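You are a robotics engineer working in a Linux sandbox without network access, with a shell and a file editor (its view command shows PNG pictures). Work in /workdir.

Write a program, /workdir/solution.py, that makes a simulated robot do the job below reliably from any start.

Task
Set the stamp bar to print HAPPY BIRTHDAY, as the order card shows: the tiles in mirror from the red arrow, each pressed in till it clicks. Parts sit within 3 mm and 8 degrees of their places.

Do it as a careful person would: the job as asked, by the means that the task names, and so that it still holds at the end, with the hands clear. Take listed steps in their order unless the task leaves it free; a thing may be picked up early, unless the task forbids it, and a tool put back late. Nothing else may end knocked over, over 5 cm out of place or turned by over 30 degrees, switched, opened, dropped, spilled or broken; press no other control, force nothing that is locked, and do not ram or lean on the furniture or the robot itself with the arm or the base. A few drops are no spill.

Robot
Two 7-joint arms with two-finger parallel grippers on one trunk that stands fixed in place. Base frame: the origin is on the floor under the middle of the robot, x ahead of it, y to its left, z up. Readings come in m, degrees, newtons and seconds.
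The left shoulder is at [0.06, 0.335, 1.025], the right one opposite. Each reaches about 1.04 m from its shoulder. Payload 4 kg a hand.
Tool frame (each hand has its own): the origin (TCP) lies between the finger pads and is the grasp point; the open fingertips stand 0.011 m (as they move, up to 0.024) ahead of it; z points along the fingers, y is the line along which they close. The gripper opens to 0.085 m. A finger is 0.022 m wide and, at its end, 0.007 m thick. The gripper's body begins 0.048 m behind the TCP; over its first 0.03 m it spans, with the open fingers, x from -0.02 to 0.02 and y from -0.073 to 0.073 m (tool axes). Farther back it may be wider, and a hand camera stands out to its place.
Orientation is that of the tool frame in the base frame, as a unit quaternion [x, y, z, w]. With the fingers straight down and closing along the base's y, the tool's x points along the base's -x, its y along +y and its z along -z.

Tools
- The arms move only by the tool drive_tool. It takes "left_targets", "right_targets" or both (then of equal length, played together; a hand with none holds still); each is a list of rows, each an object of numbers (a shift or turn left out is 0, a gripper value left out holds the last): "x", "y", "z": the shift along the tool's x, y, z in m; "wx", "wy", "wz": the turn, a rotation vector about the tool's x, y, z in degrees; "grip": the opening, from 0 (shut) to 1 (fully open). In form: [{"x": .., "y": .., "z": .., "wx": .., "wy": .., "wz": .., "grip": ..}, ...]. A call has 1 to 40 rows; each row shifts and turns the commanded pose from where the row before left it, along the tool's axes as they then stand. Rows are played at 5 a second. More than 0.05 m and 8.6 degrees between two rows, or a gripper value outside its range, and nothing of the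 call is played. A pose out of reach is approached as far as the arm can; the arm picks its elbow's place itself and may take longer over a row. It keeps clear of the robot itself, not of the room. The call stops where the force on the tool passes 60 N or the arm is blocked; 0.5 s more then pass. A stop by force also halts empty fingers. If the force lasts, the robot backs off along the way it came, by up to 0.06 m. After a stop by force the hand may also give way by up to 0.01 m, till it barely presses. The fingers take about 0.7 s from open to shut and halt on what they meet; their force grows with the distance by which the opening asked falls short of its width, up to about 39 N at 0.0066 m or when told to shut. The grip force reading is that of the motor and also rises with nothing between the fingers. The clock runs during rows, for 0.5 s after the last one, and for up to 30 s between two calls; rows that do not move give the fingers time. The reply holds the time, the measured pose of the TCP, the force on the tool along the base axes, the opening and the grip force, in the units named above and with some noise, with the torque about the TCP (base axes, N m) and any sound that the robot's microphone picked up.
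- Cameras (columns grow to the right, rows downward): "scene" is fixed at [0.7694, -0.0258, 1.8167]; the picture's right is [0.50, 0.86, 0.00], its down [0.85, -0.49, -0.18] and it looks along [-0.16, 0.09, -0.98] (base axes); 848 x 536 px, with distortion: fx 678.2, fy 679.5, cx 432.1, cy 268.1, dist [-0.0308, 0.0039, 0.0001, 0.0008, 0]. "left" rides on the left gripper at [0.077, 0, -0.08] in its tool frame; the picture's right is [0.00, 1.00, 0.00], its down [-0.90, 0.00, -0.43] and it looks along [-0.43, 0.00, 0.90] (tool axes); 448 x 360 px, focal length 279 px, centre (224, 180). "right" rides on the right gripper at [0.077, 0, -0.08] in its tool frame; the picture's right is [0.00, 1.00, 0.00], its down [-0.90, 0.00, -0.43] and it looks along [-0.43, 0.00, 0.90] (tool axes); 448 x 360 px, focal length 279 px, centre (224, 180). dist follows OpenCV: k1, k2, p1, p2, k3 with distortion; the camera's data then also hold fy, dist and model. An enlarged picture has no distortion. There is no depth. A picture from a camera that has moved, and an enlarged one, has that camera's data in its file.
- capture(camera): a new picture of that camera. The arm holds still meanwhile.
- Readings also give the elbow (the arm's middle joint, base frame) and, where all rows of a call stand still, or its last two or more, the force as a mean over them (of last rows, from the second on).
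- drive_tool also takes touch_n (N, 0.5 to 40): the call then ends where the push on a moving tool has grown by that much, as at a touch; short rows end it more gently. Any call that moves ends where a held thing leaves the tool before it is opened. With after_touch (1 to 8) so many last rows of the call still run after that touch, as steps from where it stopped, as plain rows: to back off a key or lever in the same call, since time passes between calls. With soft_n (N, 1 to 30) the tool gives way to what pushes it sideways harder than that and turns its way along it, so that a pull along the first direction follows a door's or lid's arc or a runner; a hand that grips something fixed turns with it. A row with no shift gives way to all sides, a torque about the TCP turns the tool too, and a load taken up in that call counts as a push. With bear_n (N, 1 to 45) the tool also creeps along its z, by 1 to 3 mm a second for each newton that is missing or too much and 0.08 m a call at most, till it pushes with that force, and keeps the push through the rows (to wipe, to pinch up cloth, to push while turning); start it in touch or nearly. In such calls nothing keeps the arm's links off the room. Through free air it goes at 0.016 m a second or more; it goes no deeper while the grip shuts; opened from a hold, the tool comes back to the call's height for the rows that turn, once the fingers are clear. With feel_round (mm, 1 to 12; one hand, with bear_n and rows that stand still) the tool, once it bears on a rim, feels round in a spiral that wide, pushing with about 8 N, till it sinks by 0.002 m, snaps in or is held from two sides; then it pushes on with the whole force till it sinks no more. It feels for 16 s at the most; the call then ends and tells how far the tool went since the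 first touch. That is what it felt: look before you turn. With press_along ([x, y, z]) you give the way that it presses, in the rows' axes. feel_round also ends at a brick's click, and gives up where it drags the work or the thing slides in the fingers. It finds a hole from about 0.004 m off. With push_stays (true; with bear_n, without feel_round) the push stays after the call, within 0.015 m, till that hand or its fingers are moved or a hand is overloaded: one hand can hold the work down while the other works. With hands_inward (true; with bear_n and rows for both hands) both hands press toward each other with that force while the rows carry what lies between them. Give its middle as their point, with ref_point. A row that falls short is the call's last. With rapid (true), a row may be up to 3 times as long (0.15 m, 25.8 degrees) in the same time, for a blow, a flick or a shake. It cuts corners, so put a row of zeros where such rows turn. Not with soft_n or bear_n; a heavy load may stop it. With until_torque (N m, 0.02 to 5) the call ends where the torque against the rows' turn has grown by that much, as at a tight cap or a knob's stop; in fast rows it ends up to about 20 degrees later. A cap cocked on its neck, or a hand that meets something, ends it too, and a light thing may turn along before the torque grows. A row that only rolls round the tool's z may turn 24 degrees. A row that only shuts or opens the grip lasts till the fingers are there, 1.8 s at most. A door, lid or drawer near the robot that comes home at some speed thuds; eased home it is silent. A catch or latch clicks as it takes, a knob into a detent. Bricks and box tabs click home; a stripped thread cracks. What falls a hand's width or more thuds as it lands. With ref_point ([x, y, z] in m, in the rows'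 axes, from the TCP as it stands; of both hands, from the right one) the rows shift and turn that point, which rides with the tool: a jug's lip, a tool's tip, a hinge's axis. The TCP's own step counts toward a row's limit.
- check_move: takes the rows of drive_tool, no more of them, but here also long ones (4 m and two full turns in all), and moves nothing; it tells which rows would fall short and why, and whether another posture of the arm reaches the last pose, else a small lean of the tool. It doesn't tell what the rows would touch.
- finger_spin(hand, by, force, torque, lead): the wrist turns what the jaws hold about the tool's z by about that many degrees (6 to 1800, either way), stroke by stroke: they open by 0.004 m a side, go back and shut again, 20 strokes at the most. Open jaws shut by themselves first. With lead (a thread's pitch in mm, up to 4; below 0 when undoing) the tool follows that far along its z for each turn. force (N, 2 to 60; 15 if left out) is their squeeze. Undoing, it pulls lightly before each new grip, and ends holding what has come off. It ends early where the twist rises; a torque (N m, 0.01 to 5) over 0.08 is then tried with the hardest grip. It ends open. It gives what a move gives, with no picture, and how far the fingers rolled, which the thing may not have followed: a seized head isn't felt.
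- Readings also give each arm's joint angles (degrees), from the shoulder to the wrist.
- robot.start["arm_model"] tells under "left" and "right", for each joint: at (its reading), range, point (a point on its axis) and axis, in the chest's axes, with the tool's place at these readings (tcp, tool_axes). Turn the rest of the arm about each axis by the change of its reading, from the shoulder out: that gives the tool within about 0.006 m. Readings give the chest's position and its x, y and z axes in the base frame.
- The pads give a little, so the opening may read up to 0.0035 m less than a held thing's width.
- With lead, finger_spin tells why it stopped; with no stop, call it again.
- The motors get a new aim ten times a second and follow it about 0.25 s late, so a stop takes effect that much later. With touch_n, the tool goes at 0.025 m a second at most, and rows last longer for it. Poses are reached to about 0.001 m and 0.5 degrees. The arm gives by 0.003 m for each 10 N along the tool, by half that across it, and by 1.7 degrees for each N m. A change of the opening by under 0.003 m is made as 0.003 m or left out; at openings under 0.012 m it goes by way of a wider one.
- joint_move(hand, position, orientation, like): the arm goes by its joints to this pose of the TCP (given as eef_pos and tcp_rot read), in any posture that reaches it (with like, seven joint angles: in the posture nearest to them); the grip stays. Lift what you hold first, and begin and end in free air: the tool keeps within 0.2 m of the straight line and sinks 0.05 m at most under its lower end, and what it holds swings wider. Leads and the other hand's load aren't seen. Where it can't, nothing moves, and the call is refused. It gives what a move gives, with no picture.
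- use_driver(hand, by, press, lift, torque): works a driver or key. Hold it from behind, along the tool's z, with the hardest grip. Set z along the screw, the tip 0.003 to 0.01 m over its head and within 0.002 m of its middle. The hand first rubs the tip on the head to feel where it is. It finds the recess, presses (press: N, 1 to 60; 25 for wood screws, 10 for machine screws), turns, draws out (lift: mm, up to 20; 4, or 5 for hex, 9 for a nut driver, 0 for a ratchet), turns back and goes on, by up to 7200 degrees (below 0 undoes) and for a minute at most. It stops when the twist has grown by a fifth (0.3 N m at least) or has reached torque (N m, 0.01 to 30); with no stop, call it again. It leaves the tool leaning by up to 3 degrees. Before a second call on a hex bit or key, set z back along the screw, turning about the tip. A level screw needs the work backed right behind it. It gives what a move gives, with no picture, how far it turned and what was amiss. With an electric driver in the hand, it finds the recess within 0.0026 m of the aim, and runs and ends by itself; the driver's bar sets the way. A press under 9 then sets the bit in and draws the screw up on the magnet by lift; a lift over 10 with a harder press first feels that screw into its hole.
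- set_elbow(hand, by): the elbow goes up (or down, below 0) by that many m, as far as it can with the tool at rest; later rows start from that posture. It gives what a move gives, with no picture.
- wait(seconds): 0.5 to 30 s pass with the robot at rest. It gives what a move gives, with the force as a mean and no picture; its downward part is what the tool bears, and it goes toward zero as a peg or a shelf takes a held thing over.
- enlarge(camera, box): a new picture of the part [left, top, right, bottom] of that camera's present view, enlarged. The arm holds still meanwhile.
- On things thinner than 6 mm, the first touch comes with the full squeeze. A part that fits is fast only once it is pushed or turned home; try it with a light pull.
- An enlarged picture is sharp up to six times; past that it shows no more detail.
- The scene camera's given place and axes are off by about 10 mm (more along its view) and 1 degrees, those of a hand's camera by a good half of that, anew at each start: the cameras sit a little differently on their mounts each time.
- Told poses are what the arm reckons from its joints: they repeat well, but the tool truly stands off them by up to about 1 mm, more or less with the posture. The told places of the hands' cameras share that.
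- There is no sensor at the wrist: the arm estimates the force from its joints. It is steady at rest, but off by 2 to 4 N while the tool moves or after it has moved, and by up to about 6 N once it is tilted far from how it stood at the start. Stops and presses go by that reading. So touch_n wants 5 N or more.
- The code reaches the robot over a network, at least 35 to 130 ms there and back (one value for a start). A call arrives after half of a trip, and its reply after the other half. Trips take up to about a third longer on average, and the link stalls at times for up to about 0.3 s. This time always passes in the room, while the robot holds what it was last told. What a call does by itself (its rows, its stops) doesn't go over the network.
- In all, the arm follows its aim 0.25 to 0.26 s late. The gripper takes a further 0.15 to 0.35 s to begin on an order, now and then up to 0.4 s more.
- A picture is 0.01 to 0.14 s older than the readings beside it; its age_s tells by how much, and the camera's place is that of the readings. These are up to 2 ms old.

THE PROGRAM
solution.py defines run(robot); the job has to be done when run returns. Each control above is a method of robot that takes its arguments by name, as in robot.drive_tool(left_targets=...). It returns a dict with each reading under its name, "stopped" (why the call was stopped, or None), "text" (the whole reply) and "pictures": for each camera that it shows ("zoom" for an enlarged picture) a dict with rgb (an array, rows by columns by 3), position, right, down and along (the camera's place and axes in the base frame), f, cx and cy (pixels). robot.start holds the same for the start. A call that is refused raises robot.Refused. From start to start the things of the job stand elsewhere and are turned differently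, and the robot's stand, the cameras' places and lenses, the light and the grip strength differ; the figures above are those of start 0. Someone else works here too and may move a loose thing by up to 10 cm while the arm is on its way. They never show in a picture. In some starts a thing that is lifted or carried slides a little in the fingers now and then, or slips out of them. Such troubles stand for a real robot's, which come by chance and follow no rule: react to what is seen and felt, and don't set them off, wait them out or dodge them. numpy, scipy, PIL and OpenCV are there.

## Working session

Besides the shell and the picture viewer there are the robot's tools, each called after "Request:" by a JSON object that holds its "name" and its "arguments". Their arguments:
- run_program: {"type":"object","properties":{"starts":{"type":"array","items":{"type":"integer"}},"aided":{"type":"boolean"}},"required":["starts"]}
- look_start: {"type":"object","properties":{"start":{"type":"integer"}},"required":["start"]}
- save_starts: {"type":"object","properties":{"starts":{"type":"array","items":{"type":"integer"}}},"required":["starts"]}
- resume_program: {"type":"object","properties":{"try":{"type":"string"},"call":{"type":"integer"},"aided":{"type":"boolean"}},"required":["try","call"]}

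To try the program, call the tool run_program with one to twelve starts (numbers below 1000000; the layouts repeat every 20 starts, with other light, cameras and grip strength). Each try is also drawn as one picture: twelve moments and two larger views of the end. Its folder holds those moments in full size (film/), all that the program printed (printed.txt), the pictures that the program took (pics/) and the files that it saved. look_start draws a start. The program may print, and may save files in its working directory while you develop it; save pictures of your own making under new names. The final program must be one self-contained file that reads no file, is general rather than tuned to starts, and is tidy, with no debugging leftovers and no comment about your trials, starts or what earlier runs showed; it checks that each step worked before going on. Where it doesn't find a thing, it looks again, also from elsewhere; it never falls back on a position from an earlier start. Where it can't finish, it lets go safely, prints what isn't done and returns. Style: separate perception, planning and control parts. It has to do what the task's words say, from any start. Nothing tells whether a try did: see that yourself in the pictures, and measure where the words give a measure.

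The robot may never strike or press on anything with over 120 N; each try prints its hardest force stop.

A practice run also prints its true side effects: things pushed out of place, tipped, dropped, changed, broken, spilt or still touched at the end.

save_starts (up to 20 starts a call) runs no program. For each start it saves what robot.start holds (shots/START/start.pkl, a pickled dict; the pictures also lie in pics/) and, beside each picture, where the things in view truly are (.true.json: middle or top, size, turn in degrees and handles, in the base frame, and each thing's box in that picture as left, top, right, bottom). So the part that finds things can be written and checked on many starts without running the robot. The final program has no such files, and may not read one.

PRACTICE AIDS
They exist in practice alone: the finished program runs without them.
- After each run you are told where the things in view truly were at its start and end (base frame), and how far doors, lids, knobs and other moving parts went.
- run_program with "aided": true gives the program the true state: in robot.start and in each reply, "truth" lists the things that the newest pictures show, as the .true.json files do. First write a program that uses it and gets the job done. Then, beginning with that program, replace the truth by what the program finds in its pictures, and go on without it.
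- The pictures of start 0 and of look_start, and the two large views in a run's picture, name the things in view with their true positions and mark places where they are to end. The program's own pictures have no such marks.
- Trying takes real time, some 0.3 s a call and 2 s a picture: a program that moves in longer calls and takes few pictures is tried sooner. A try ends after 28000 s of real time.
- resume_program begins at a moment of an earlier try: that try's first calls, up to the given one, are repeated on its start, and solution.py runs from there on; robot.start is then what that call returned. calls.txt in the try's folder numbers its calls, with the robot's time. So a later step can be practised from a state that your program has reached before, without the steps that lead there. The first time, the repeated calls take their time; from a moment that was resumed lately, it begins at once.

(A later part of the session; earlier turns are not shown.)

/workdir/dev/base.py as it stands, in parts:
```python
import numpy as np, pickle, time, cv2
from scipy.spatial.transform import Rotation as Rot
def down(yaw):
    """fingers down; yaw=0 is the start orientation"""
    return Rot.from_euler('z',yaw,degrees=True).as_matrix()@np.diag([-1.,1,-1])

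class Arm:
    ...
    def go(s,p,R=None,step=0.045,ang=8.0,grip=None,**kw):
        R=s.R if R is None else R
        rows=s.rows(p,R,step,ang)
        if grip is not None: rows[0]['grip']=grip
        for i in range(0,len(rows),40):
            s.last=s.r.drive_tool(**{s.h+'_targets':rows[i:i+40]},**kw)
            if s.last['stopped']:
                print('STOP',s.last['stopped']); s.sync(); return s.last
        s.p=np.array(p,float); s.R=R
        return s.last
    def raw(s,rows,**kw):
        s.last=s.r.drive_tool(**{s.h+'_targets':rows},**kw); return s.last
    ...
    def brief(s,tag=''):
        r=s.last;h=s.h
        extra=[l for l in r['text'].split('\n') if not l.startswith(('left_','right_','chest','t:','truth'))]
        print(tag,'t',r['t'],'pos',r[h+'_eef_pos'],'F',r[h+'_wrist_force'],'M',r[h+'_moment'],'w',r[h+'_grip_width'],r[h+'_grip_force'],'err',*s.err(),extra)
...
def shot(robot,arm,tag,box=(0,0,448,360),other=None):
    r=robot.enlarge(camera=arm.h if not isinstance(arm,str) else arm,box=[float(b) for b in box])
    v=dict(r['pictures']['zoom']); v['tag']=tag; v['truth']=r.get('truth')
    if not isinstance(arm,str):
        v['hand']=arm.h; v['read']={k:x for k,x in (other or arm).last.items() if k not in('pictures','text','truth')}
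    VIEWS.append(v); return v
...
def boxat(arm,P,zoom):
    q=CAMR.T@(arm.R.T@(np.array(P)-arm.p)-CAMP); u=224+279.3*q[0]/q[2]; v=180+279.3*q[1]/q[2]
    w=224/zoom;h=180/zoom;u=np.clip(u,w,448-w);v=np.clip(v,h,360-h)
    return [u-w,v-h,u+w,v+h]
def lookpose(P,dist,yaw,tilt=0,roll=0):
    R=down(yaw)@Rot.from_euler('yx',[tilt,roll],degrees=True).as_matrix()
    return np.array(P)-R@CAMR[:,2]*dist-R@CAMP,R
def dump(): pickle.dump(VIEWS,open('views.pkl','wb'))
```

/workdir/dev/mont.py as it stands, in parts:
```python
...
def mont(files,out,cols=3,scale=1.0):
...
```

```bash
cd /workdir; ls runs runs/003*; cut -c1-420 runs/003*/printed.txt | head -9; grep -v "^[{]" runs/003*/printed.txt | sed 's/F \[.*err/err/; s/joints allow a turn about the tool.s z of//' | tail -n +3 | cut -c1-150
```

```text
runs:
002_start0
003_start0

runs/003_start0:
calls.txt
film
film.png
pics
printed.txt
solution.py
views.pkl
left hand would fall short: row 3 (row 3: joint 4 at its end (1 is at the shoulder); short by 0.357 m and 0.0 degrees; no clear posture reaches the last pose from here)
{'stopped': None, 'text': 'left hand would fall short: row 2 (row 2: joint 7 at its end (1 is at the shoulder); short by 0.0 m and 67.0 degrees; another posture of the arm reaches the last pose)', 'left hand would fall short': 'row 2 (row 2: joint 7 at its end (1 is at the shoulder); short by 0.0 m and 67.0 degrees; another posture of the arm reaches the last pose)', 'pictures': {}}
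{'stopped': None, 'text': 'left hand would fall short: row 2 (row 2: joint 4 at its end (1 is at the shoulder); short by 0.091 m and 0.0 degrees; no clear posture reaches the last pose from here; it does with the tool turned by [-21.0, -21.0, 0.0] degrees about the base axes)', 'left hand would fall short': 'row 2 (row 2: joint 4 at its end (1 is at the shoulder); short by 0.091 m and 0.0 degrees; no clear posture re
{'stopped': None, 'text': 'every row is in reach', 'every row is in reach': '', 'pictures': {}}
bar t 3.2 pos [0.5974, 0.0793, 0.9693] F [-0.8, 0.1, -0.4] M [-0.19, -0.09, -0.07] w 0.0851 0.0 err [-0.3 -0.7 -0.4] [0.23 0.23 0.11] ["left joints allow a turn about the tool's z of: [40.0, -350.0]"]
bar t 5.3 pos [0.6466, 0.0791, 0.9397] F [-1.0, -1.6, -0.1] M [0.19, -0.15, -0.05] w 0.0851 0.0 err [-24.3  -0.9  13.4] [-0.21 -6.9   0.15] ['left hand out of reach, approached as far as the arm can: row 3 (row 3: joint 4, 6 at its end (1 is at the shoulder); short by 0.028 m and 7.0 degrees)', "left joints allow a turn about the tool's z of: [20.0, -330.0]"]
bar t 7.9 pos [0.5607, 0.0798, 0.915] F [-1.4, -0.9, 2.7] M [0.11, -0.15, 0.09] w 0.0851 0.0 err [-21.9  -0.2   3.3] [-0.23 -7.01 -0.03] ["left joints allow a turn about the tool's z of: [70.0, -360.0]"]
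bar t 9.9 pos [0.5785, 0.0846, 0.9253] F [-2.2, -1.8, -0.2] M [0.15, -0.38, 0.06] w 0.0851 0.0 err [-23.1  -0.3   5.7] [-0.34 -6.91  0.04] ["left joints allow a turn about the tool's z of: [110.0, -330.0]"]
bar t 12.0 pos [0.6256, 0.0484, 0.9358] F [-0.1, -1.5, 1.2] M [0.15, 0.11, 0.04] w 0.0851 0.1 err [-24.4  -0.9  11.2] [-0.16 -6.97  0.  ] ["left joints allow a turn about the tool's z of: [140.0, -260.0]"]
bar t 5.3 pos [0.6466, 0.0791, 0.9397] err [-24.3  -0.9  13.4] [-0.21 -6.9   0.15] ['left hand out of reach, approached as far as the arm can: row 3 (
bar t 7.9 pos [0.5607, 0.0798, 0.915] err [-21.9  -0.2   3.3] [-0.23 -7.01 -0.03] ["left : [70.0, -360.0]"]
bar t 9.9 pos [0.5785, 0.0846, 0.9253] err [-23.1  -0.3   5.7] [-0.34 -6.91  0.04] ["left : [110.0, -330.0]"]
bar t 12.0 pos [0.6256, 0.0484, 0.9358] err [-24.4  -0.9  11.2] [-0.16 -6.97  0.  ] ["left : [140.0, -260.0]"]
bar t 13.2 pos [0.6578, 0.0375, 0.8916] err [-18.2  -0.9  15.5] [-0.43 -6.87 -0.09] ["left : [120.0, -250.0]"]
bar t 15.2 pos [0.6265, 0.0318, 0.9103] err [-21.4  -0.3  11.5] [-0.5  -6.97  0.14] ["left : [190.0, -230.0]"]
bar t 17.9 pos [0.6055, 0.0305, 0.9348] err [-23.6   0.5   8.5] [-0.32 -6.71 -0.17] ["left : [250.0, -190.0]"]
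bar t 20.4 pos [0.6287, 0.083, 0.9394] err [-24.8  -0.5  11.7] [-0.18 -7.13 -0.2 ] ["left : [280.0, -130.0]"]
bar t 22.4 pos [0.6262, 0.1103, 0.9361] err [-23.8  -0.4  11.5] [-0.08 -7.05  0.16] ["left : [310.0, -90.0]"]
bar t 25.6 pos [0.5871, 0.0785, 0.9815] err [-29.7  -1.5   7.6] [-0.22 -7.16 -0.05] ["left : [250.0, -200.0]"]
bar t 28.8 pos [0.6198, 0.1133, 0.985] err [-30.2   0.1  11.1] [-0.2  -6.96  0.05] ["left : [140.0, -280.0]"]
H t 38.4 pos [0.354, 0.2436, 0.8992] err [-169.9  -52.     2.3] [-2.78 -6.16 25.62] ["left : [130.0, -340.0]"]
A t 40.5 pos [0.3134, 0.4916, 0.8874] err [-280.5  -45.    -9.5] [-2.98 -5.83 25.55] ["left : [80.0, -360.0]"]
B t 42.6 pos [0.4175, 0.4652, 0.9755] err [-265.4    4.1    2.8] [-3.08 -5.82 25.45] ["left : [90.0, -340.0]"]
I t 44.5 pos [0.516, 0.2527, 0.9924] err [-164.9   25.6   19.7] [-2.88 -5.67 25.6 ] ["left : [110.0, -310.0]"]
D t 46.5 pos [0.4722, 0.3645, 0.9846] err [-216.7   17.4   11.9] [-2.97 -5.81 25.6 ] ["left : [100.0, -320.0]"]
E t 48.1 pos [0.4157, 0.3644, 0.9085] err [-216.2  -12.2    5.6] [-3.2  -5.75 25.69] ["left : [100.0, -360.0]"]
L t 49.2 pos [0.3957, 0.2972, 0.908] err [-189.2  -27.4    5.1] [-2.83 -5.92 25.64] ["left : [120.0, -360.0]"]
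tt t 51.4 pos [0.3131, 0.4671, 1.0932] err [-286.9  -32.9   -6.8] [-3.15 -6.   25.47] ["left : [80.0, -340.0]"]
tt t 54.3 pos [0.466, 0.3759, 1.1121] err [-234.    25.9   12.1] [-3.05 -5.87 25.59] ["left : [90.0, -320.0]"]
tt t 56.3 pos [0.5287, 0.1284, 1.1251] err [-121.3   28.4   25.1] [-2.69 -5.78 25.83] ["left : [130.0, -260.0]"]
tt t 57.9 pos [0.4123, 0.1717, 0.9613] err [-137.7  -28.3   11.3] [-3.29 -6.03 25.43] ["left : [150.0, -230.0]"]
bar t 64.2 pos [0.5979, 0.0806, 0.9693] err [ 0.2  0.6 -0.4] [-0.23  0.11  0.  ] ["right : [310.0, -40.0]"]
bar t 65.7 pos [0.6054, 0.0798, 0.965] err [-65.5  -0.2  38.7] [  0.11 -18.05  -0.02] ['right hand out of reach, approached as far as the arm can: row
bar t 68.2 pos [0.5256, 0.0797, 0.9247] err [-57.   -0.3  13. ] [  0.11 -17.77   0.02] ["right : [350.0, -90.0]"]
bar t 70.0 pos [0.5417, 0.0753, 0.9372] err [-59.9   0.2  17.6] [ -0.02 -17.89  -0.11] ["right : [320.0, -130.0]"]
bar t 72.1 pos [0.5862, 0.1113, 0.9569] err [-63.8   0.6  32.3] [  0.   -18.06  -0.41] ["right : [240.0, -150.0]"]
bar t 73.5 pos [0.6262, 0.0212, 0.9183] err [-49.8  -0.4  42.2] [  0.12 -17.66  -0.25] ["right : [250.0, -140.0]"]
bar t 75.3 pos [0.5929, 0.027, 0.9321] err [-55.   -0.9  33.3] [  0.02 -18.04  -0.47] ["right : [230.0, -210.0]"]
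bar t 77.3 pos [0.5658, 0.0294, 0.9523] err [-63.3  -0.6  26. ] [  0.11 -17.92   0.02] ["right : [180.0, -270.0]"]
bar t 79.2 pos [0.5887, 0.0766, 0.9614] err [-64.8   0.1  33.7] [  0.   -17.82  -0.16] ["right : [110.0, -290.0]"]
bar t 81.1 pos [0.5861, 0.0485, 0.9566] err [-63.9  -0.8  32. ] [  0.   -17.9   -0.24] ["right : [80.0, -330.0]"]
bar t 84.1 pos [0.5395, 0.0797, 0.9939] err [-77.3  -0.3  20. ] [  0.   -17.96  -0.  ] ["right : [140.0, -270.0]"]
bar t 87.4 pos [0.5716, 0.0454, 1.0045] err [-78.4  -1.4  30.6] [  0.3  -18.02   0.09] ["right : [270.0, -160.0]"]
T t 90.1 pos [0.6806, -0.0534, 0.9583] err [-59.3  -0.8  61.4] [  0.29 -17.83  -0.1 ] ["right : [310.0, -40.0]"]
heart t 91.8 pos [0.6712, -0.1314, 1.0347] err [-83.7  -1.3  62. ] [  0.12 -17.89  -0.05] ["right : [340.0, -70.0]"]
M t 93.2 pos [0.6206, -0.1648, 0.9453] err [-58.3  -0.2  42.4] [  0.27 -18.06   0.  ] ["right : [330.0, -60.0]"]
V t 95.2 pos [0.5762, -0.2679, 0.9294] err [-55.7   0.7  26.5] [  0.12 -18.15  -0.09] ["right : [360.0, -60.0]"]
P t 96.5 pos [0.5074, -0.3363, 0.9015] err [-50.5   0.3   4.6] [  0.25 -18.05  -0.11] ["right : [360.0, -70.0]"]
Y t 98.5 pos [0.4712, -0.2512, 0.8905] err [-47.7  -0.6  -6.4] [  0.18 -17.93   0.03] ["right : [360.0, -80.0]"]
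R t 100.0 pos [0.4701, -0.1004, 0.8896] err [-47.8   0.2  -7.3] [ -0.06 -17.89  -0.03] ["right : [360.0, -90.0]"]
bt t 103.4 pos [0.4384, -0.4495, 1.0925] err [-111.6    0.5   -7.5] [ -0.1  -17.77  -0.03] ["right : [360.0, -40.0]"]
bt t 104.9 pos [0.4705, -0.2991, 1.156] err [-129.5    0.9    6. ] [ -0.12 -18.02   0.1 ] ["right : [350.0, -60.0]"]
bt t 107.9 pos [0.5321, -0.1006, 1.1245] err [-117.9   -0.6   24.5] [  0.   -17.71  -0.07] ["right : [260.0, -110.0]"]
bt t 109.8 pos [0.4204, -0.2005, 0.9828] err [-79.6  -0.5 -17.2] [  0.18 -18.11   0.03] ["right : [200.0, -140.0]"]
```

```bash
cd /workdir
python3 -c "
import pickle,sys,cv2;sys.path.insert(0,'dev');from mont import mont
V=pickle.load(open('runs/003_start0/views.pkl','rb'))
mont([v['rgb'][...,::-1] for v in V if v['tag'][0]=='L' or v['tag'] in('tt','bt','barc')],'dev/m.png',7,0.5)"
```

```text
(no output)
```

View /workdir/dev/m.png

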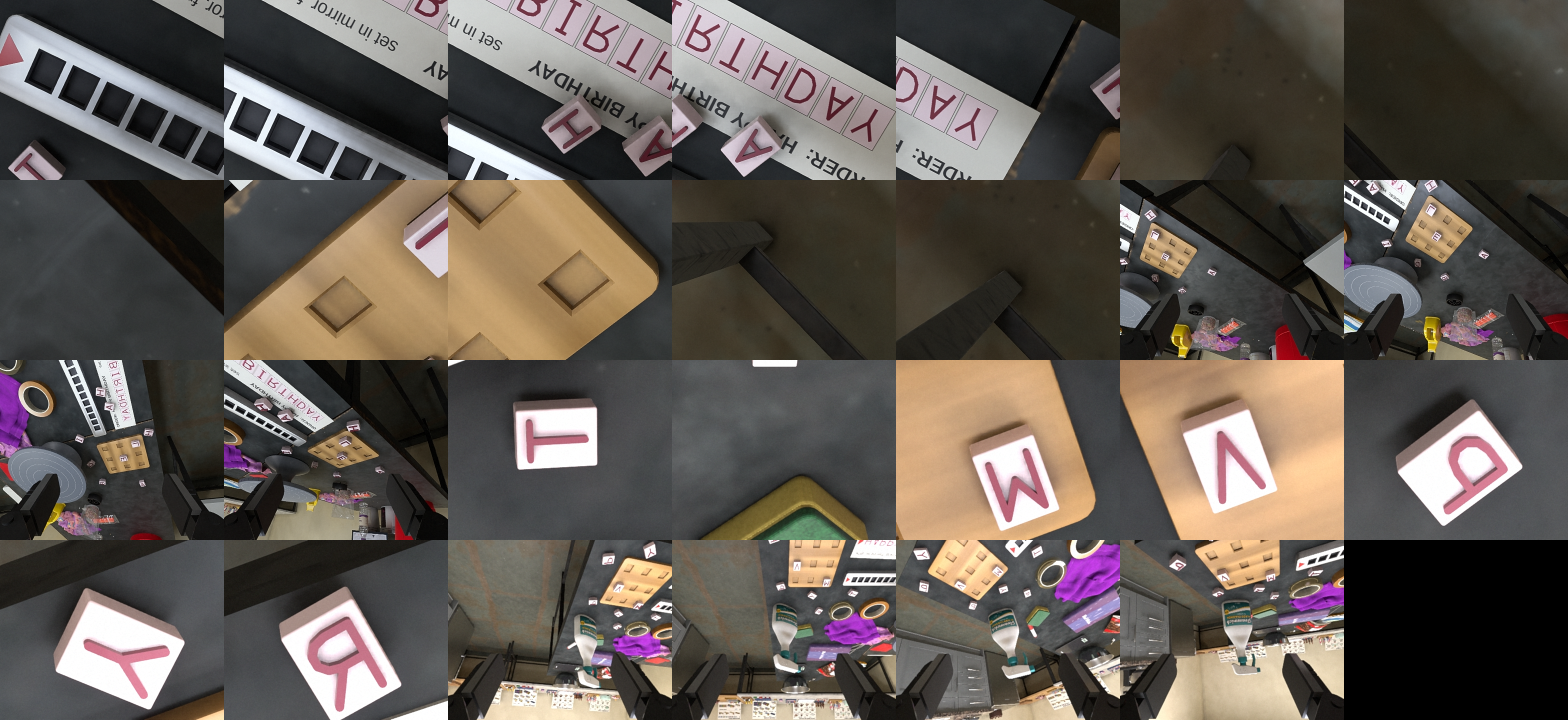

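```bash
cd /workdir; python3 - <<'E'
s=open('dev/base.py').read()
s=s.replace("if s.last['stopped']:","if s.last['stopped'] or 'out of reach' in s.last['text']:")
s=s.replace("print('STOP',s.last['stopped'])","print('STOP',s.last['stopped'],[l[:200] for l in s.last['text'].split('\\n') if 'reach' in l])")
s=s.replace("import numpy as np, pickle, time, cv2","import numpy as np, pickle, time, cv2, builtins\ndef print(*a):\n    with open('log.txt','a') as f: builtins.print(*a,file=f)")
s=s.replace("('left_','right_','chest','t:','truth')","('left_','right_','chest','t:','truth','left joints','right joints')")
open('dev/base.py','w').write(s)
E
cat dev/base.py > solution.py; cat >> solution.py <<'E'
def ry(a): return Rot.from_euler('y',a,degrees=True).as_matrix()
def run(robot):
    L=Arm(robot,'left');R=Arm(robot,'right')
    arm=L
    tl=dict(H=(.492,.284,.782),A=(.562,.525,.782),B=(.732,.479,.782),I=(.73,.245,.782),D=(.738,.365,.782),E=(.6,.365,.788),L=(.553,.313,.788))
    for k,P in tl.items():
        far=P[0]>.72
        arm.go(*lookpose(P,.3 if far else .22,20,0 if far else 20)); arm.brief(k); shot(robot,arm,'wide'); shot(robot,arm,'L'+k,boxat(arm,P,6))
    for p,yaw,t in [((.6,.5,1.1),10,-10),((.7,.35,1.1),10,-10),((.65,.1,1.1),45,-10),((.55,.2,.95),20,-30)]:
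        arm.go(p,down(yaw)@ry(t)); arm.brief('tt'); shot(robot,arm,'tt')
    for y in (-0.03,.04,.11,.18):
        P=(.55,y,.762); arm.go(*lookpose(P,.22,0,20)); shot(robot,arm,'card',boxat(arm,P,4))
    L.go((.45,.3,1.0))
    P=(.804,-.148,.782); R.go(*lookpose(P,.22,-20,-5)); shot(robot,R,'Lheart',boxat(R,P,6))
    # pick R
    P=np.array([.486,-.089,.782])
    R.go(P+[0,0,.12],down(-80),grip=0.5); R.brief()
    shot(robot,R,'pre'); 
    R.go(P+[0,0,.012],step=.015); R.brief()
    shot(robot,R,'pre2'); shot(robot,R,'pre2z',boxat(R,P,3))
    R.raw([dict(grip=0.)]); R.brief('closed')
    shot(robot,R,'held0',boxat(R,P,3))
    R.go(P+[0,0,.05],step=.01)
    R.go([.45,-.1,1.05],down(-90)); R.brief()
    shot(robot,R,'held'); shot(robot,R,'heldz',boxat(R,R.p-[0,0,.012],3))
    T=R.p-[0,0,.022]
    # left camera level, looking along -y
    L.go((.45,.3,1.05),down(90))
    L.go(*lookpose(T,.4,90,115.5)); L.brief('side')
    for yaw in (-90,-135,-180,-270):
        R.go(R.p,down(yaw)); R.brief()
        shot(robot,L,'grip',other=R); shot(robot,L,'gripz',boxat(L,T+[0,0,.06],2.5),other=R)
    L.go(*lookpose(T,.22,90,115.5)); L.brief('side')
    for yaw in (-270,-180,-135,-90,0):
        R.go(R.p,down(yaw)); R.brief()
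        shot(robot,L,'side',boxat(L,T,6),other=R)
    L.go(*lookpose(T,.4,90,115.5))
    R.go(R.p,down(-90)@ry(60)); R.brief();  shot(robot,L,'side',boxat(L,R.p+R.R[:,2]*.022,6),other=R)
    R.go(R.p,down(-90))
    R.go(P+[0,0,.05],down(-80)); R.go(P+[0,0,.0125],step=.008); R.raw([dict(grip=0.5)]); R.brief()
    R.go([.45,-.1,1.05],down(-90))
    for g in (0,.2,.42,.6,1):
        R.raw([dict(grip=g)]); R.brief(); shot(robot,L,'open',boxat(L,T+[0,0,.06],2.5),other=R); shot(robot,R,'own')
    dump()
E
```

```text
(no output)
```

Request:
{"name": "run_program", "arguments": {"starts": [0]}}

```text
start 0: the program ran to its end; ended at 93 s after 99 calls; force stops 0; side effects: none; picture: runs/004_start0/film.png
truly, at the start (base frame, m): stamp bar middle [0.65, 0.08, 0.769], turned -90.0 degrees; stamp tile middle [0.596, 0.119, 0.773], turned 65.0 degrees; stamp tile middle [0.562, 0.525, 0.771], turned -175.0 degrees; stamp tile middle [0.68, -0.307, 0.771], turned 17.0 degrees; stamp tile middle [0.526, -0.325, 0.771], turned 17.0 degrees; stamp tile middle [0.72, -0.189, 0.771], turned 149.0 degrees; stamp tile middle [0.804, -0.148, 0.771], turned 66.0 degrees; stamp tile middle [0.732, 0.479, 0.771], turned 69.0 degrees; stamp tile middle [0.73, 0.245, 0.771], turned -132.0 degrees; stamp tile middle [0.486, -0.089, 0.771], turned 100.0 degrees; stamp tile middle [0.708, -0.041, 0.771], turned 162.0 degrees; stamp tile middle [0.492, 0.284, 0.771], turned -114.0 degrees; stamp tile middle [0.587, 0.165, 0.773], turned -115.0 degrees; stamp tile middle [0.487, -0.239, 0.771], turned -45.0 degrees; stamp tile middle [0.6, -0.257, 0.777], turned -90.0 degrees; letter holder middle [0.6, -0.205, 0.765], turned -90.0 degrees
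truly, at the end (base frame, m): stamp bar middle [0.65, 0.08, 0.769], turned -90.0 degrees; stamp tile middle [0.596, 0.119, 0.773], turned 65.0 degrees; stamp tile middle [0.562, 0.525, 0.771], turned -175.0 degrees; stamp tile middle [0.68, -0.307, 0.771], turned 17.0 degrees; stamp tile middle [0.526, -0.325, 0.771], turned 17.0 degrees; stamp tile middle [0.72, -0.189, 0.771], turned 149.0 degrees; stamp tile middle [0.804, -0.148, 0.771], turned 66.0 degrees; stamp tile middle [0.732, 0.479, 0.771], turned 69.0 degrees; stamp tile middle [0.73, 0.245, 0.771], turned -132.0 degrees; stamp tile middle [0.488, -0.089, 0.771], turned 100.0 degrees; stamp tile middle [0.708, -0.041, 0.771], turned 162.0 degrees; stamp tile middle [0.492, 0.284, 0.771], turned -114.0 degrees; stamp tile middle [0.587, 0.165, 0.773], turned -115.0 degrees; stamp tile middle [0.487, -0.239, 0.771], turned -45.0 degrees; stamp tile middle [0.542, 0.313, 0.777], turned -90.0 degrees; order card middle [0.555, 0.08, 0.761], turned -92.0 degrees
truly, parts that move: turntable plate turns from 0 (shut) to 360 (open) degrees: -0 at the start, -0 to -0 on the way, -0 at the end; spray bottle trigger turns from 0 (shut) to 20 (open) degrees: -0 at the start, -0 to -0 on the way, -0 at the end
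```

```bash
cd /workdir; D=$(ls -d runs/* | tail -1); grep -n STOP $D/log.txt; tail -24 $D/log.txt | sed 's/M \[[^]]*\]//' | cut -c1-150; python3 -c "
import pickle,sys,cv2;sys.path.insert(0,'dev');from mont import mont
V=pickle.load(open('$D/views.pkl','rb'))
mont([v['rgb'][...,::-1] for v in V if v['tag'] in('pre2z','held','heldz','grip','side')][:12],'dev/m.png',4,0.9)"
```

```text
12:STOP None ['right hand out of reach, approached as far as the arm can: row 8 (row 8: joint 4 at its end (1 is at the shoulder); short by 0.009 m and 1.0 degrees)']
tt t 23.4 pos [0.5501, 0.201, 0.9499] F [0.4, -0.6, 1.6]  w 0.0851 0.1 err [ 0.1  1.  -0.1] [-0.01  0.23 -0.08] []
STOP None ['right hand out of reach, approached as far as the arm can: row 8 (row 8: joint 4 at its end (1 is at the shoulder); short by 0.009 m and 1
 t 36.4 pos [0.4853, -0.0874, 0.9036] F [-0.2, 0.1, 0.6]  w 0.0427 0.1 err [-0.7  1.6  1.6] [ 0.1  -0.24 -0.59] []
 t 38.6 pos [0.4866, -0.0867, 0.7944] F [-0.4, -0.1, -0.1]  w 0.0427 0.0 err [0.6 2.3 0.4] [ 0.09 -0.07 -0.51] []
closed t 40.4 pos [0.4866, -0.0867, 0.7948] F [-0.4, -0.1, 0.0]  w 0.0269 38.4 err [0.6 2.3 0.8] [ 0.18 -0.15 -0.51] []
 t 44.0 pos [0.451, -0.0991, 1.0504] F [0.3, 1.0, -0.5]  w 0.0269 38.9 err [1.  0.9 0.4] [ 0.   0.  -0.4] []
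side t 50.8 pos [0.4503, 0.195, 0.9928] F [-7.2, -0.8, 0.8]  w 0.0851 0.1 err [ 0.3  0.4 -0.4] [ 0.03  0.15 -0.09] []
 t 52.2 pos [0.4508, -0.0982, 1.0506] F [0.5, 0.1, -1.2]  w 0.0269 38.4 err [0.8 1.8 0.6] [ 0.   0.  -0.4] []
 t 54.1 pos [0.4496, -0.0981, 1.0508] F [-0.8, 0.0, 0.2]  w 0.0269 39.1 err [-0.4  1.9  0.8] [ 0.3  -0.12 -0.23] []
 t 56.0 pos [0.4502, -0.0983, 1.0508] F [0.9, -0.1, -1.0]  w 0.0269 38.8 err [0.2 1.7 0.8] [ 0.23 -0.23 -0.  ] []
 t 59.0 pos [0.4505, -0.0983, 1.0509] F [-0.7, 0.9, 0.8]  w 0.0269 39.0 err [0.5 1.7 0.9] [ 0.24 -0.08 -0.32] []
side t 60.5 pos [0.4496, 0.0154, 0.9922] F [-7.3, -2.0, -2.1]  w 0.0851 0.0 err [-0.4  0.8 -0.9] [-0.15  0.06 -0.25] []
 t 61.2 pos [0.4505, -0.0983, 1.051] F [-1.8, 0.4, 0.5]  w 0.0269 38.0 err [0.5 1.7 1. ] [ 0.24 -0.24 -0.08] []
 t 64.2 pos [0.4506, -0.0983, 1.0506] F [-0.8, 0.4, -1.3]  w 0.0269 39.1 err [0.6 1.7 0.6] [ 0.23 -0.11 -0.46] []
 t 66.0 pos [0.4503, -0.0983, 1.0505] F [0.4, -0.4, -0.3]  w 0.0269 38.4 err [0.3 1.7 0.5] [ 0.17  0.19 -0.44] []
 t 67.8 pos [0.4501, -0.0984, 1.0507] F [-0.6, 0.1, 0.6]  w 0.0269 38.8 err [0.1 1.6 0.7] [ 0.08  0.08 -0.65] []
 t 70.8 pos [0.4504, -0.0982, 1.0503] F [-0.1, 0.5, -0.4]  w 0.0269 38.9 err [0.4 1.8 0.3] [ 0.46  0.   -0.57] []
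 t 75.7 pos [0.4506, -0.0985, 1.0505] F [-0.2, 0.5, 0.3]  w 0.0269 39.3 err [0.6 1.5 0.5] [ 0.2   0.27 -0.31] []
 t 83.0 pos [0.4867, -0.0861, 0.7962] F [0.6, 0.3, 0.6]  w 0.0427 0.0 err [0.7 2.9 1.7] [ 0.18 -0.15 -0.34] []
 t 87.6 pos [0.4503, -0.0988, 1.0513] F [0.1, 1.3, 0.2]  w 0.0 28.4 err [0.3 1.2 1.3] [ 0.16  0.   -0.49] []
 t 88.9 pos [0.4503, -0.0988, 1.0513] F [0.0, 1.4, 0.2]  w 0.0168 0.0 err [0.3 1.2 1.3] [ 0.24 -0.08 -0.49] []
 t 90.3 pos [0.4503, -0.0988, 1.0513] F [0.0, 1.3, 0.1]  w 0.036 0.1 err [0.3 1.2 1.3] [ 0.16  0.   -0.49] []
 t 91.6 pos [0.4503, -0.0988, 1.0513] F [0.0, 1.3, 0.3]  w 0.0508 0.1 err [0.3 1.2 1.3] [ 0.16  0.   -0.49] []
 t 92.8 pos [0.4503, -0.0988, 1.0513] F [0.0, 1.3, 0.3]  w 0.0847 0.1 err [0.3 1.2 1.3] [ 0.16  0.   -0.49] []
```

View /workdir/dev/m.png

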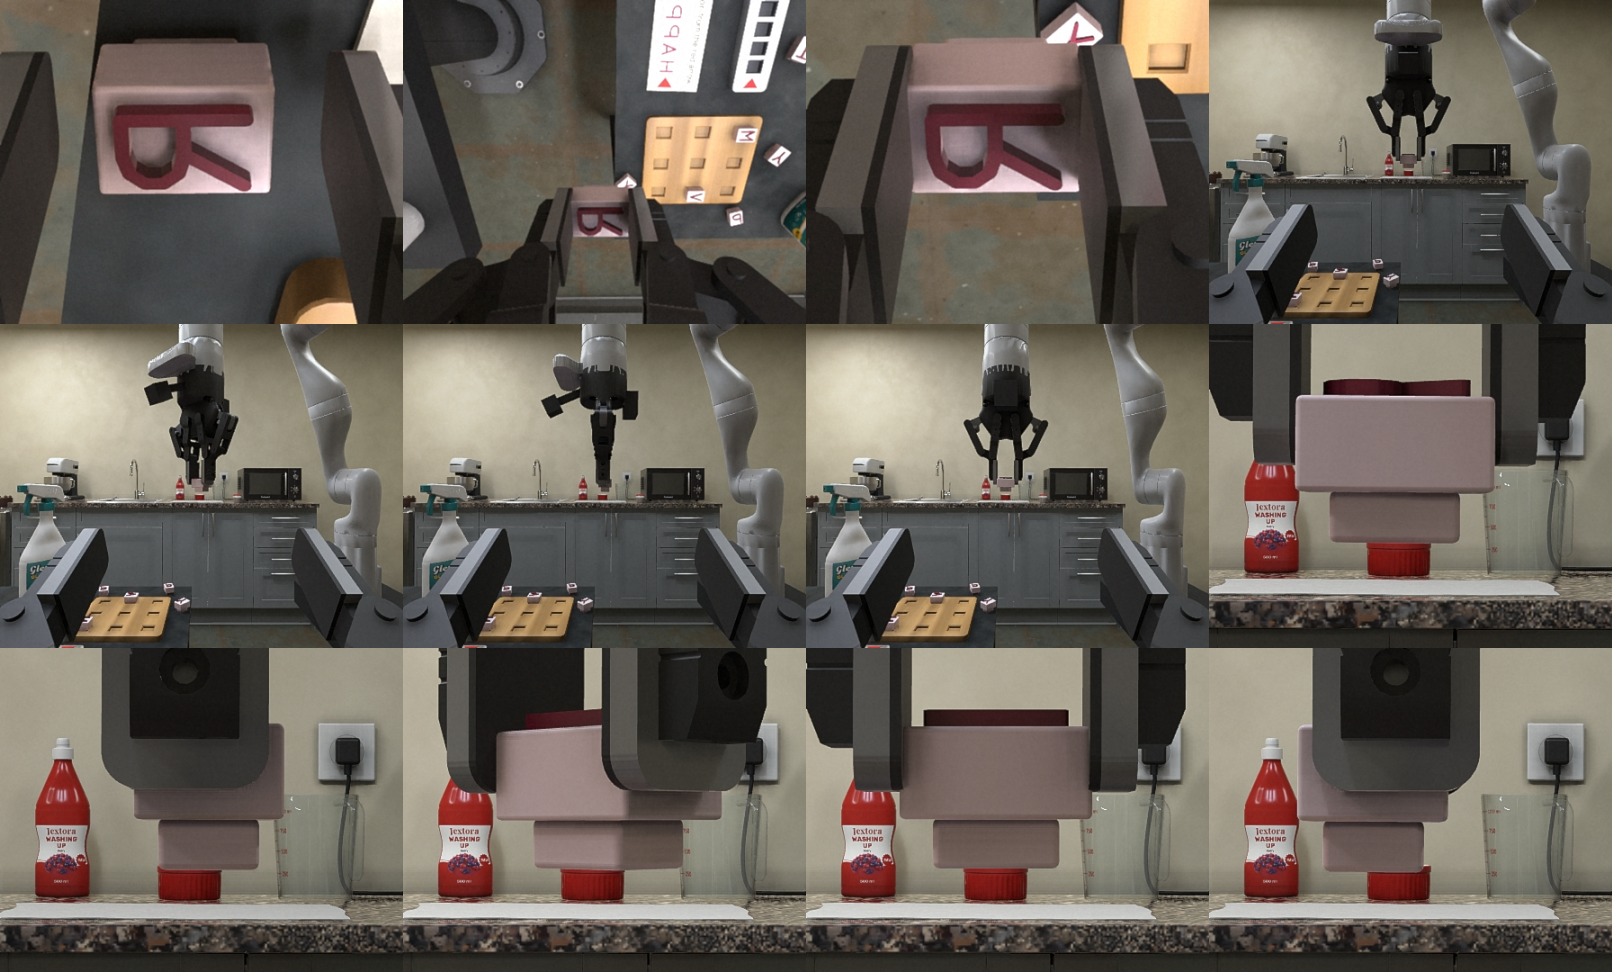

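```bash
cd /workdir
python3 - <<'E'
import pickle,sys,cv2,numpy as np;sys.path.insert(0,'dev');from mont import mont
from scipy.spatial.transform import Rotation as Rot
V=pickle.load(open('runs/004_start0/views.pkl','rb'))
def rect(v,o,ex,ey,w,h):
    K=np.array([[v['f'],0,v['cx']-.5],[0,v['f'],v['cy']-.5],[0,0,1]]);R=np.array([v['right'],v['down'],v['along']])
    H=K@R@np.array([ex,ey,np.array(o)-v['position']]).T
    return cv2.warpPerspective(v['rgb'][...,::-1],H,(w,h),flags=cv2.WARP_INVERSE_MAP|cv2.INTER_CUBIC)
out=[]
G=[v for v in V if v['tag']=='grip'];O=[v for v in V if v['tag']=='open']
for v in [G[0],G[2],O[0],O[2],O[3]]:
    p=np.array(v['read']['right_eef_pos'])
    s=.0005
    im=rect(v,p+[.11,0,.25],[-s,0,0],[0,0,-s],400,600)
    im=(255*(im/255.)**.55).astype(np.uint8)
    for x in range(20,400,40): cv2.line(im,(x,0),(x,600),(0,255,0) if x==220 else (255,120,0),1); cv2.putText(im,str((220-x)//2),(x,598),0,.35,(0,0,255))
    for y in range(20,600,40): cv2.line(im,(0,y),(400,y),(0,255,0) if y==500 else (255,120,0),1); cv2.putText(im,str((y-500)//2),(0,y),0,.35,(0,0,255))
    out.append(im if len(out)==1 else im[:,70:370])
cv2.imwrite('dev/m.png',np.hstack(out))
out=[]
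T=dict(H=(.492,.284,-114),A=(.562,.525,-175),B=(.732,.479,69),I=(.73,.245,-132),D=(.738,.365,117),E=(.6,.365,-90),L=(.542,.313,-90),heart=(.804,-.148,66),T=(.708,-.041,162),M=(.658,-.153,-90),V=(.6,-.257,-90),P=(.526,-.325,17),Y=(.487,-.239,-45),R=(.486,-.089,100))
V3=pickle.load(open('runs/003_start0/views.pkl','rb'))
LV=[v for v in V if v['tag'][0]=='L']+[v for v in V3 if v['tag'] in('LT','LM','LV','LP','LY','LR')]
pickle.dump((LV,T),open('dev/letters.pkl','wb'))
for v in LV:
    x,y,a=T[v['tag'][1:]];R=Rot.from_euler('z',a,degrees=True).as_matrix();s=.0002
    z=.788 if v['tag'][1] in 'ELMV' else .782
    out.append(rect(v,np.array([x,y,z])+R@[-.02,.024,0],R[:,0]*s,-R[:,1]*s,200,240))
mont(out,'dev/m2.png',7,1)
E
```

```text
(no output)
```

View /workdir/dev/m.png

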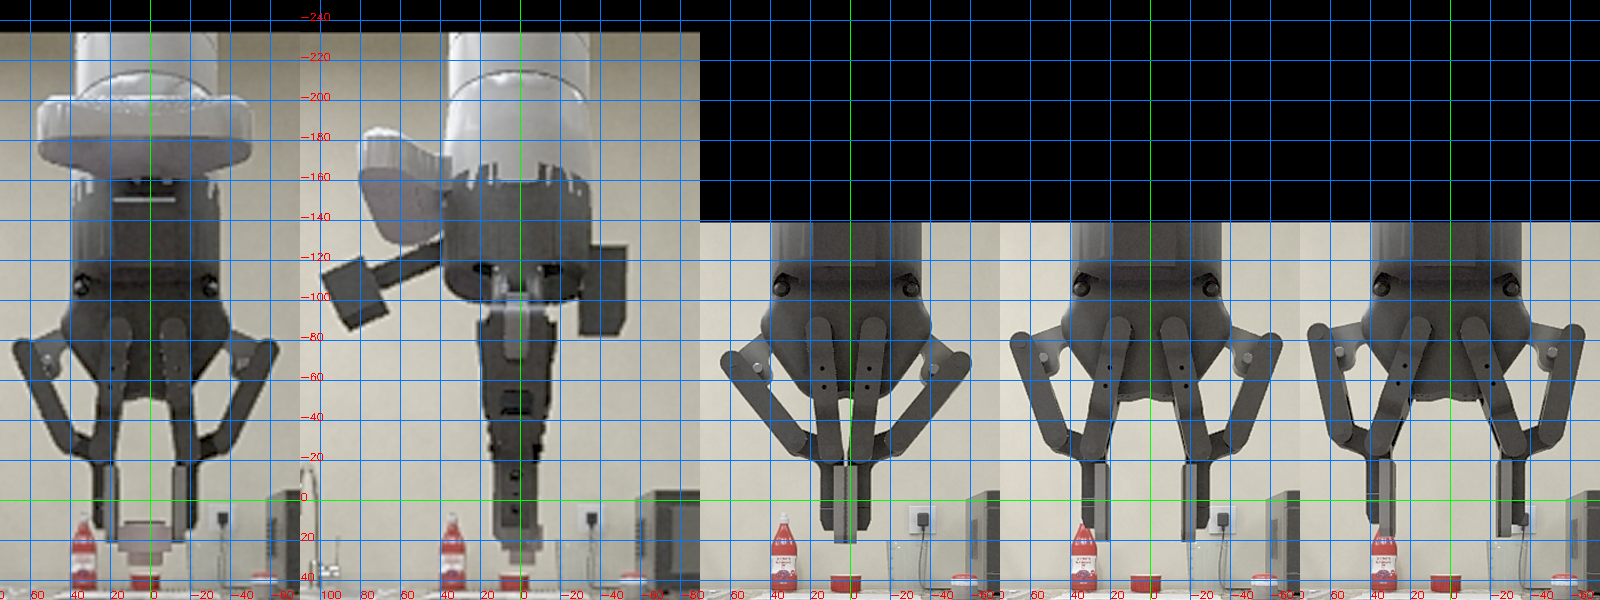

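View /workdir/dev/m2.png

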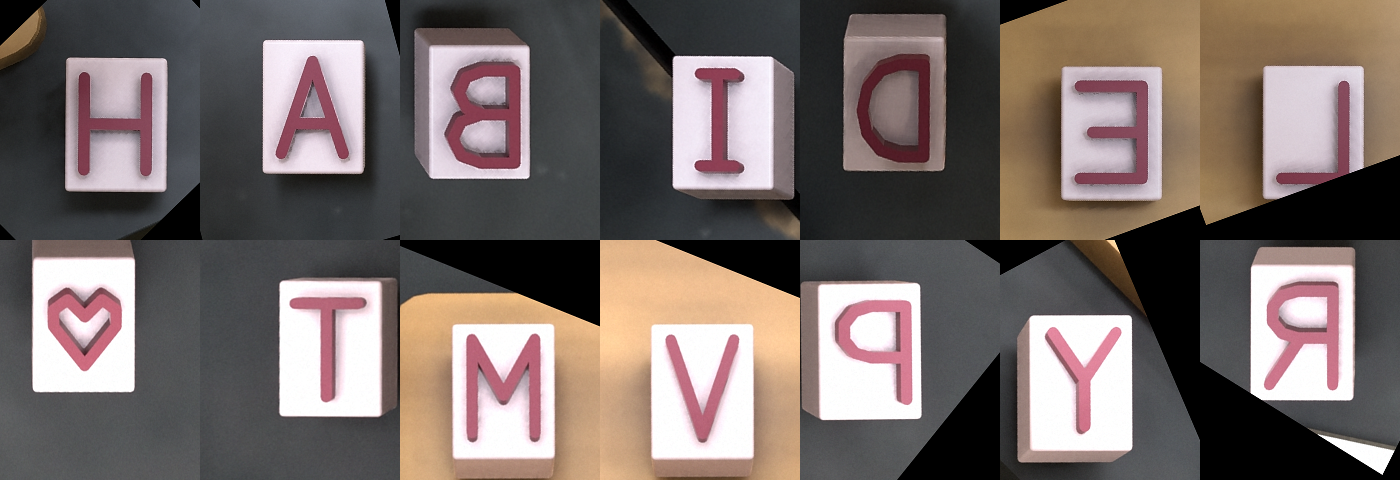

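```bash
cd /workdir; df -h . | tail -1
python3 - <<'E'
import pickle,sys,cv2,numpy as np;sys.path.insert(0,'dev');from mont import mont
from scipy.spatial.transform import Rotation as Rot
from scipy.optimize import least_squares
import glob,json
print([(json.load(open(f'shots/{s}/pics/000_left.json'))['f'],json.load(open(f'shots/{s}/pics/000_right.json')).get('dist')) for s in range(8)])
for s in range(20):
    d=pickle.load(open(f'shots/{s}/start.pkl','rb')); print(s,np.round(d['left_eef_pos'],2),np.round(d['right_eef_pos'],2),np.round(d['right_tcp_rot'],1),end=' | ')
V=[v for v in pickle.load(open('runs/003_start0/views.pkl','rb')) if v['tag'] in('barz','barc')]
def rect(v,o,ex,ey,w,h):
    K=np.array([[v['f'],0,v['cx']-.5],[0,v['f'],v['cy']-.5],[0,0,1]]);R=np.array([v['right'],v['down'],v['along']])
    H=K@R@np.array([ex,ey,np.array(o)-v['position']]).T
    return cv2.warpPerspective(v['rgb'][...,::-1],H,(w,h),flags=cv2.WARP_INVERSE_MAP|cv2.INTER_CUBIC)
out=[]
s=.00025
print()
for k in (0,7,12,24):
    im=rect(V[k],[.69,.28,.779],[0,-s,0],[-s,0,0],1600,320); out.append(im[30:290])
    g=im[...,1]; n,lab,st,c=cv2.connectedComponentsWithStats(((g<110)).astype(np.uint8))
    print([(round(c[i,0]/4-200,1),round(40-c[i,1]/4,1),st[i,2]/4,st[i,3]/4) for i in np.argsort(c[:,0]) if 4000<st[i,4]<7000].__repr__().replace('np.float64',''))
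cv2.imwrite('dev/m.png',np.vstack(out[1:3]))
E
```

```text
/dev/vda        252G  1.6G   80G   2% /
[(279.3, None), (279.3, None), (279.3, None), (279.3, None), (279.3, None), (279.3, None), (279.3, None), (279.3, None)]
0 [0.52 0.16 1.03] [ 0.49 -0.24  1.  ] [0. 1. 0. 0.] | 1 [0.5  0.21 1.06] [ 0.48 -0.26  1.06] [-0.  1.  0.  0.] | 2 [0.48 0.25 1.05] [ 0.5  -0.21  1.05] [0. 1. 0. 0.] | 3 [0.4  0.22 1.1 ] [ 0.41 -0.21  1.09] [0. 1. 0. 0.] | 4 [0.38 0.01 1.1 ] [ 0.44 -0.44  1.1 ] [ 0.  1. -0.  0.] | 5 [0.45 0.09 1.08] [ 0.48 -0.26  1.02] [0. 1. 0. 0.] | 6 [0.54 0.06 1.11] [ 0.48 -0.4   1.03] [0. 1. 0. 0.] | 7 [0.38 0.03 1.05] [ 0.5  -0.4   1.04] [-0.  1.  0.  0.] | 8 [ 0.38 -0.01  1.09] [ 0.42 -0.34  1.08] [0. 1. 0. 0.] | 9 [0.5  0.2  1.02] [ 0.47 -0.28  1.06] [0. 1. 0. 0.] | 10 [0.45 0.1  1.06] [ 0.47 -0.27  1.05] [0. 1. 0. 0.] | 11 [0.37 0.03 1.05] [ 0.44 -0.44  1.04] [0. 1. 0. 0.] | 12 [0.44 0.12 1.06] [ 0.46 -0.29  1.03] [0. 1. 0. 0.] | 13 [0.42 0.19 1.1 ] [ 0.45 -0.11  1.03] [ 0.  1.  0. -0.] | 14 [0.45 0.08 1.04] [ 0.47 -0.27  1.09] [0. 1. 0. 0.] | 15 [0.44 0.12 1.04] [ 0.41 -0.2   1.11] [0. 1. 0. 0.] | 16 [0.44 0.13 1.06] [ 0.45 -0.3   1.06] [0. 1. 0. 0.] | 17 [0.45 0.09 1.11] [ 0.48 -0.25  1.01] [0. 1. 0. 0.] | 18 [0.45 0.09 1.07] [ 0.53 -0.39  1.04] [-0.  1.  0.  0.] | 19 [0.52 0.16 1.03] [ 0.48 -0.25  1.01] [0. 1. 0. 0.] | 
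[((-94.8), (-2.5), (17.5), (21.25)), ((-73.4), (-2.6), (17.5), (21.25)), ((-51.9), (-2.6), (17.5), (21.0)), ((-30.4), (-2.7), (17.5), (21.25)), ((-8.9), (-2.7), (17.5), (21.25)), ((12.6), (-2.8), (17.5), (21.25)), ((34.1), (-2.8), (17.5), (21.5)), ((55.7), (-2.8), (17.5), (21.5)), ((77.3), (-3.0), (17.75), (21.75)), ((98.9), (-3.2), (17.5), (21.5))]
[((-34.3), (3.9), (17.5), (21.5)), ((-12.5), (3.8), (17.25), (21.5)), ((9.2), (3.8), (17.5), (21.25)), ((30.9), (3.7), (17.25), (21.25)), ((52.4), (3.7), (17.25), (21.25)), ((74.0), (3.6), (17.25), (21.25)), ((95.6), (3.7), (17.25), (21.5)), ((117.2), (3.7), (17.25), (21.5)), ((138.8), (3.5), (17.25), (21.5))]
[((56.9), (-1.5), (17.75), (21.75)), ((78.4), (-1.5), (18.0), (21.75)), ((100.0), (-1.6), (17.75), (21.75)), ((121.6), (-1.6), (17.5), (21.5)), ((143.2), (-1.6), (17.75), (21.5))]
[((-36.5), (7.3), (17.25), (21.25)), ((-14.3), (7.4), (17.25), (21.0)), ((7.8), (7.4), (17.25), (21.0)), ((30.0), (7.4), (17.0), (21.0)), ((52.1), (7.4), (17.0), (21.25)), ((74.3), (7.6), (17.25), (21.0)), ((96.5), (7.6), (17.25), (21.25)), ((118.6), (7.7), (17.0), (21.25)), ((140.7), (7.8), (17.25), (20.75))]
```

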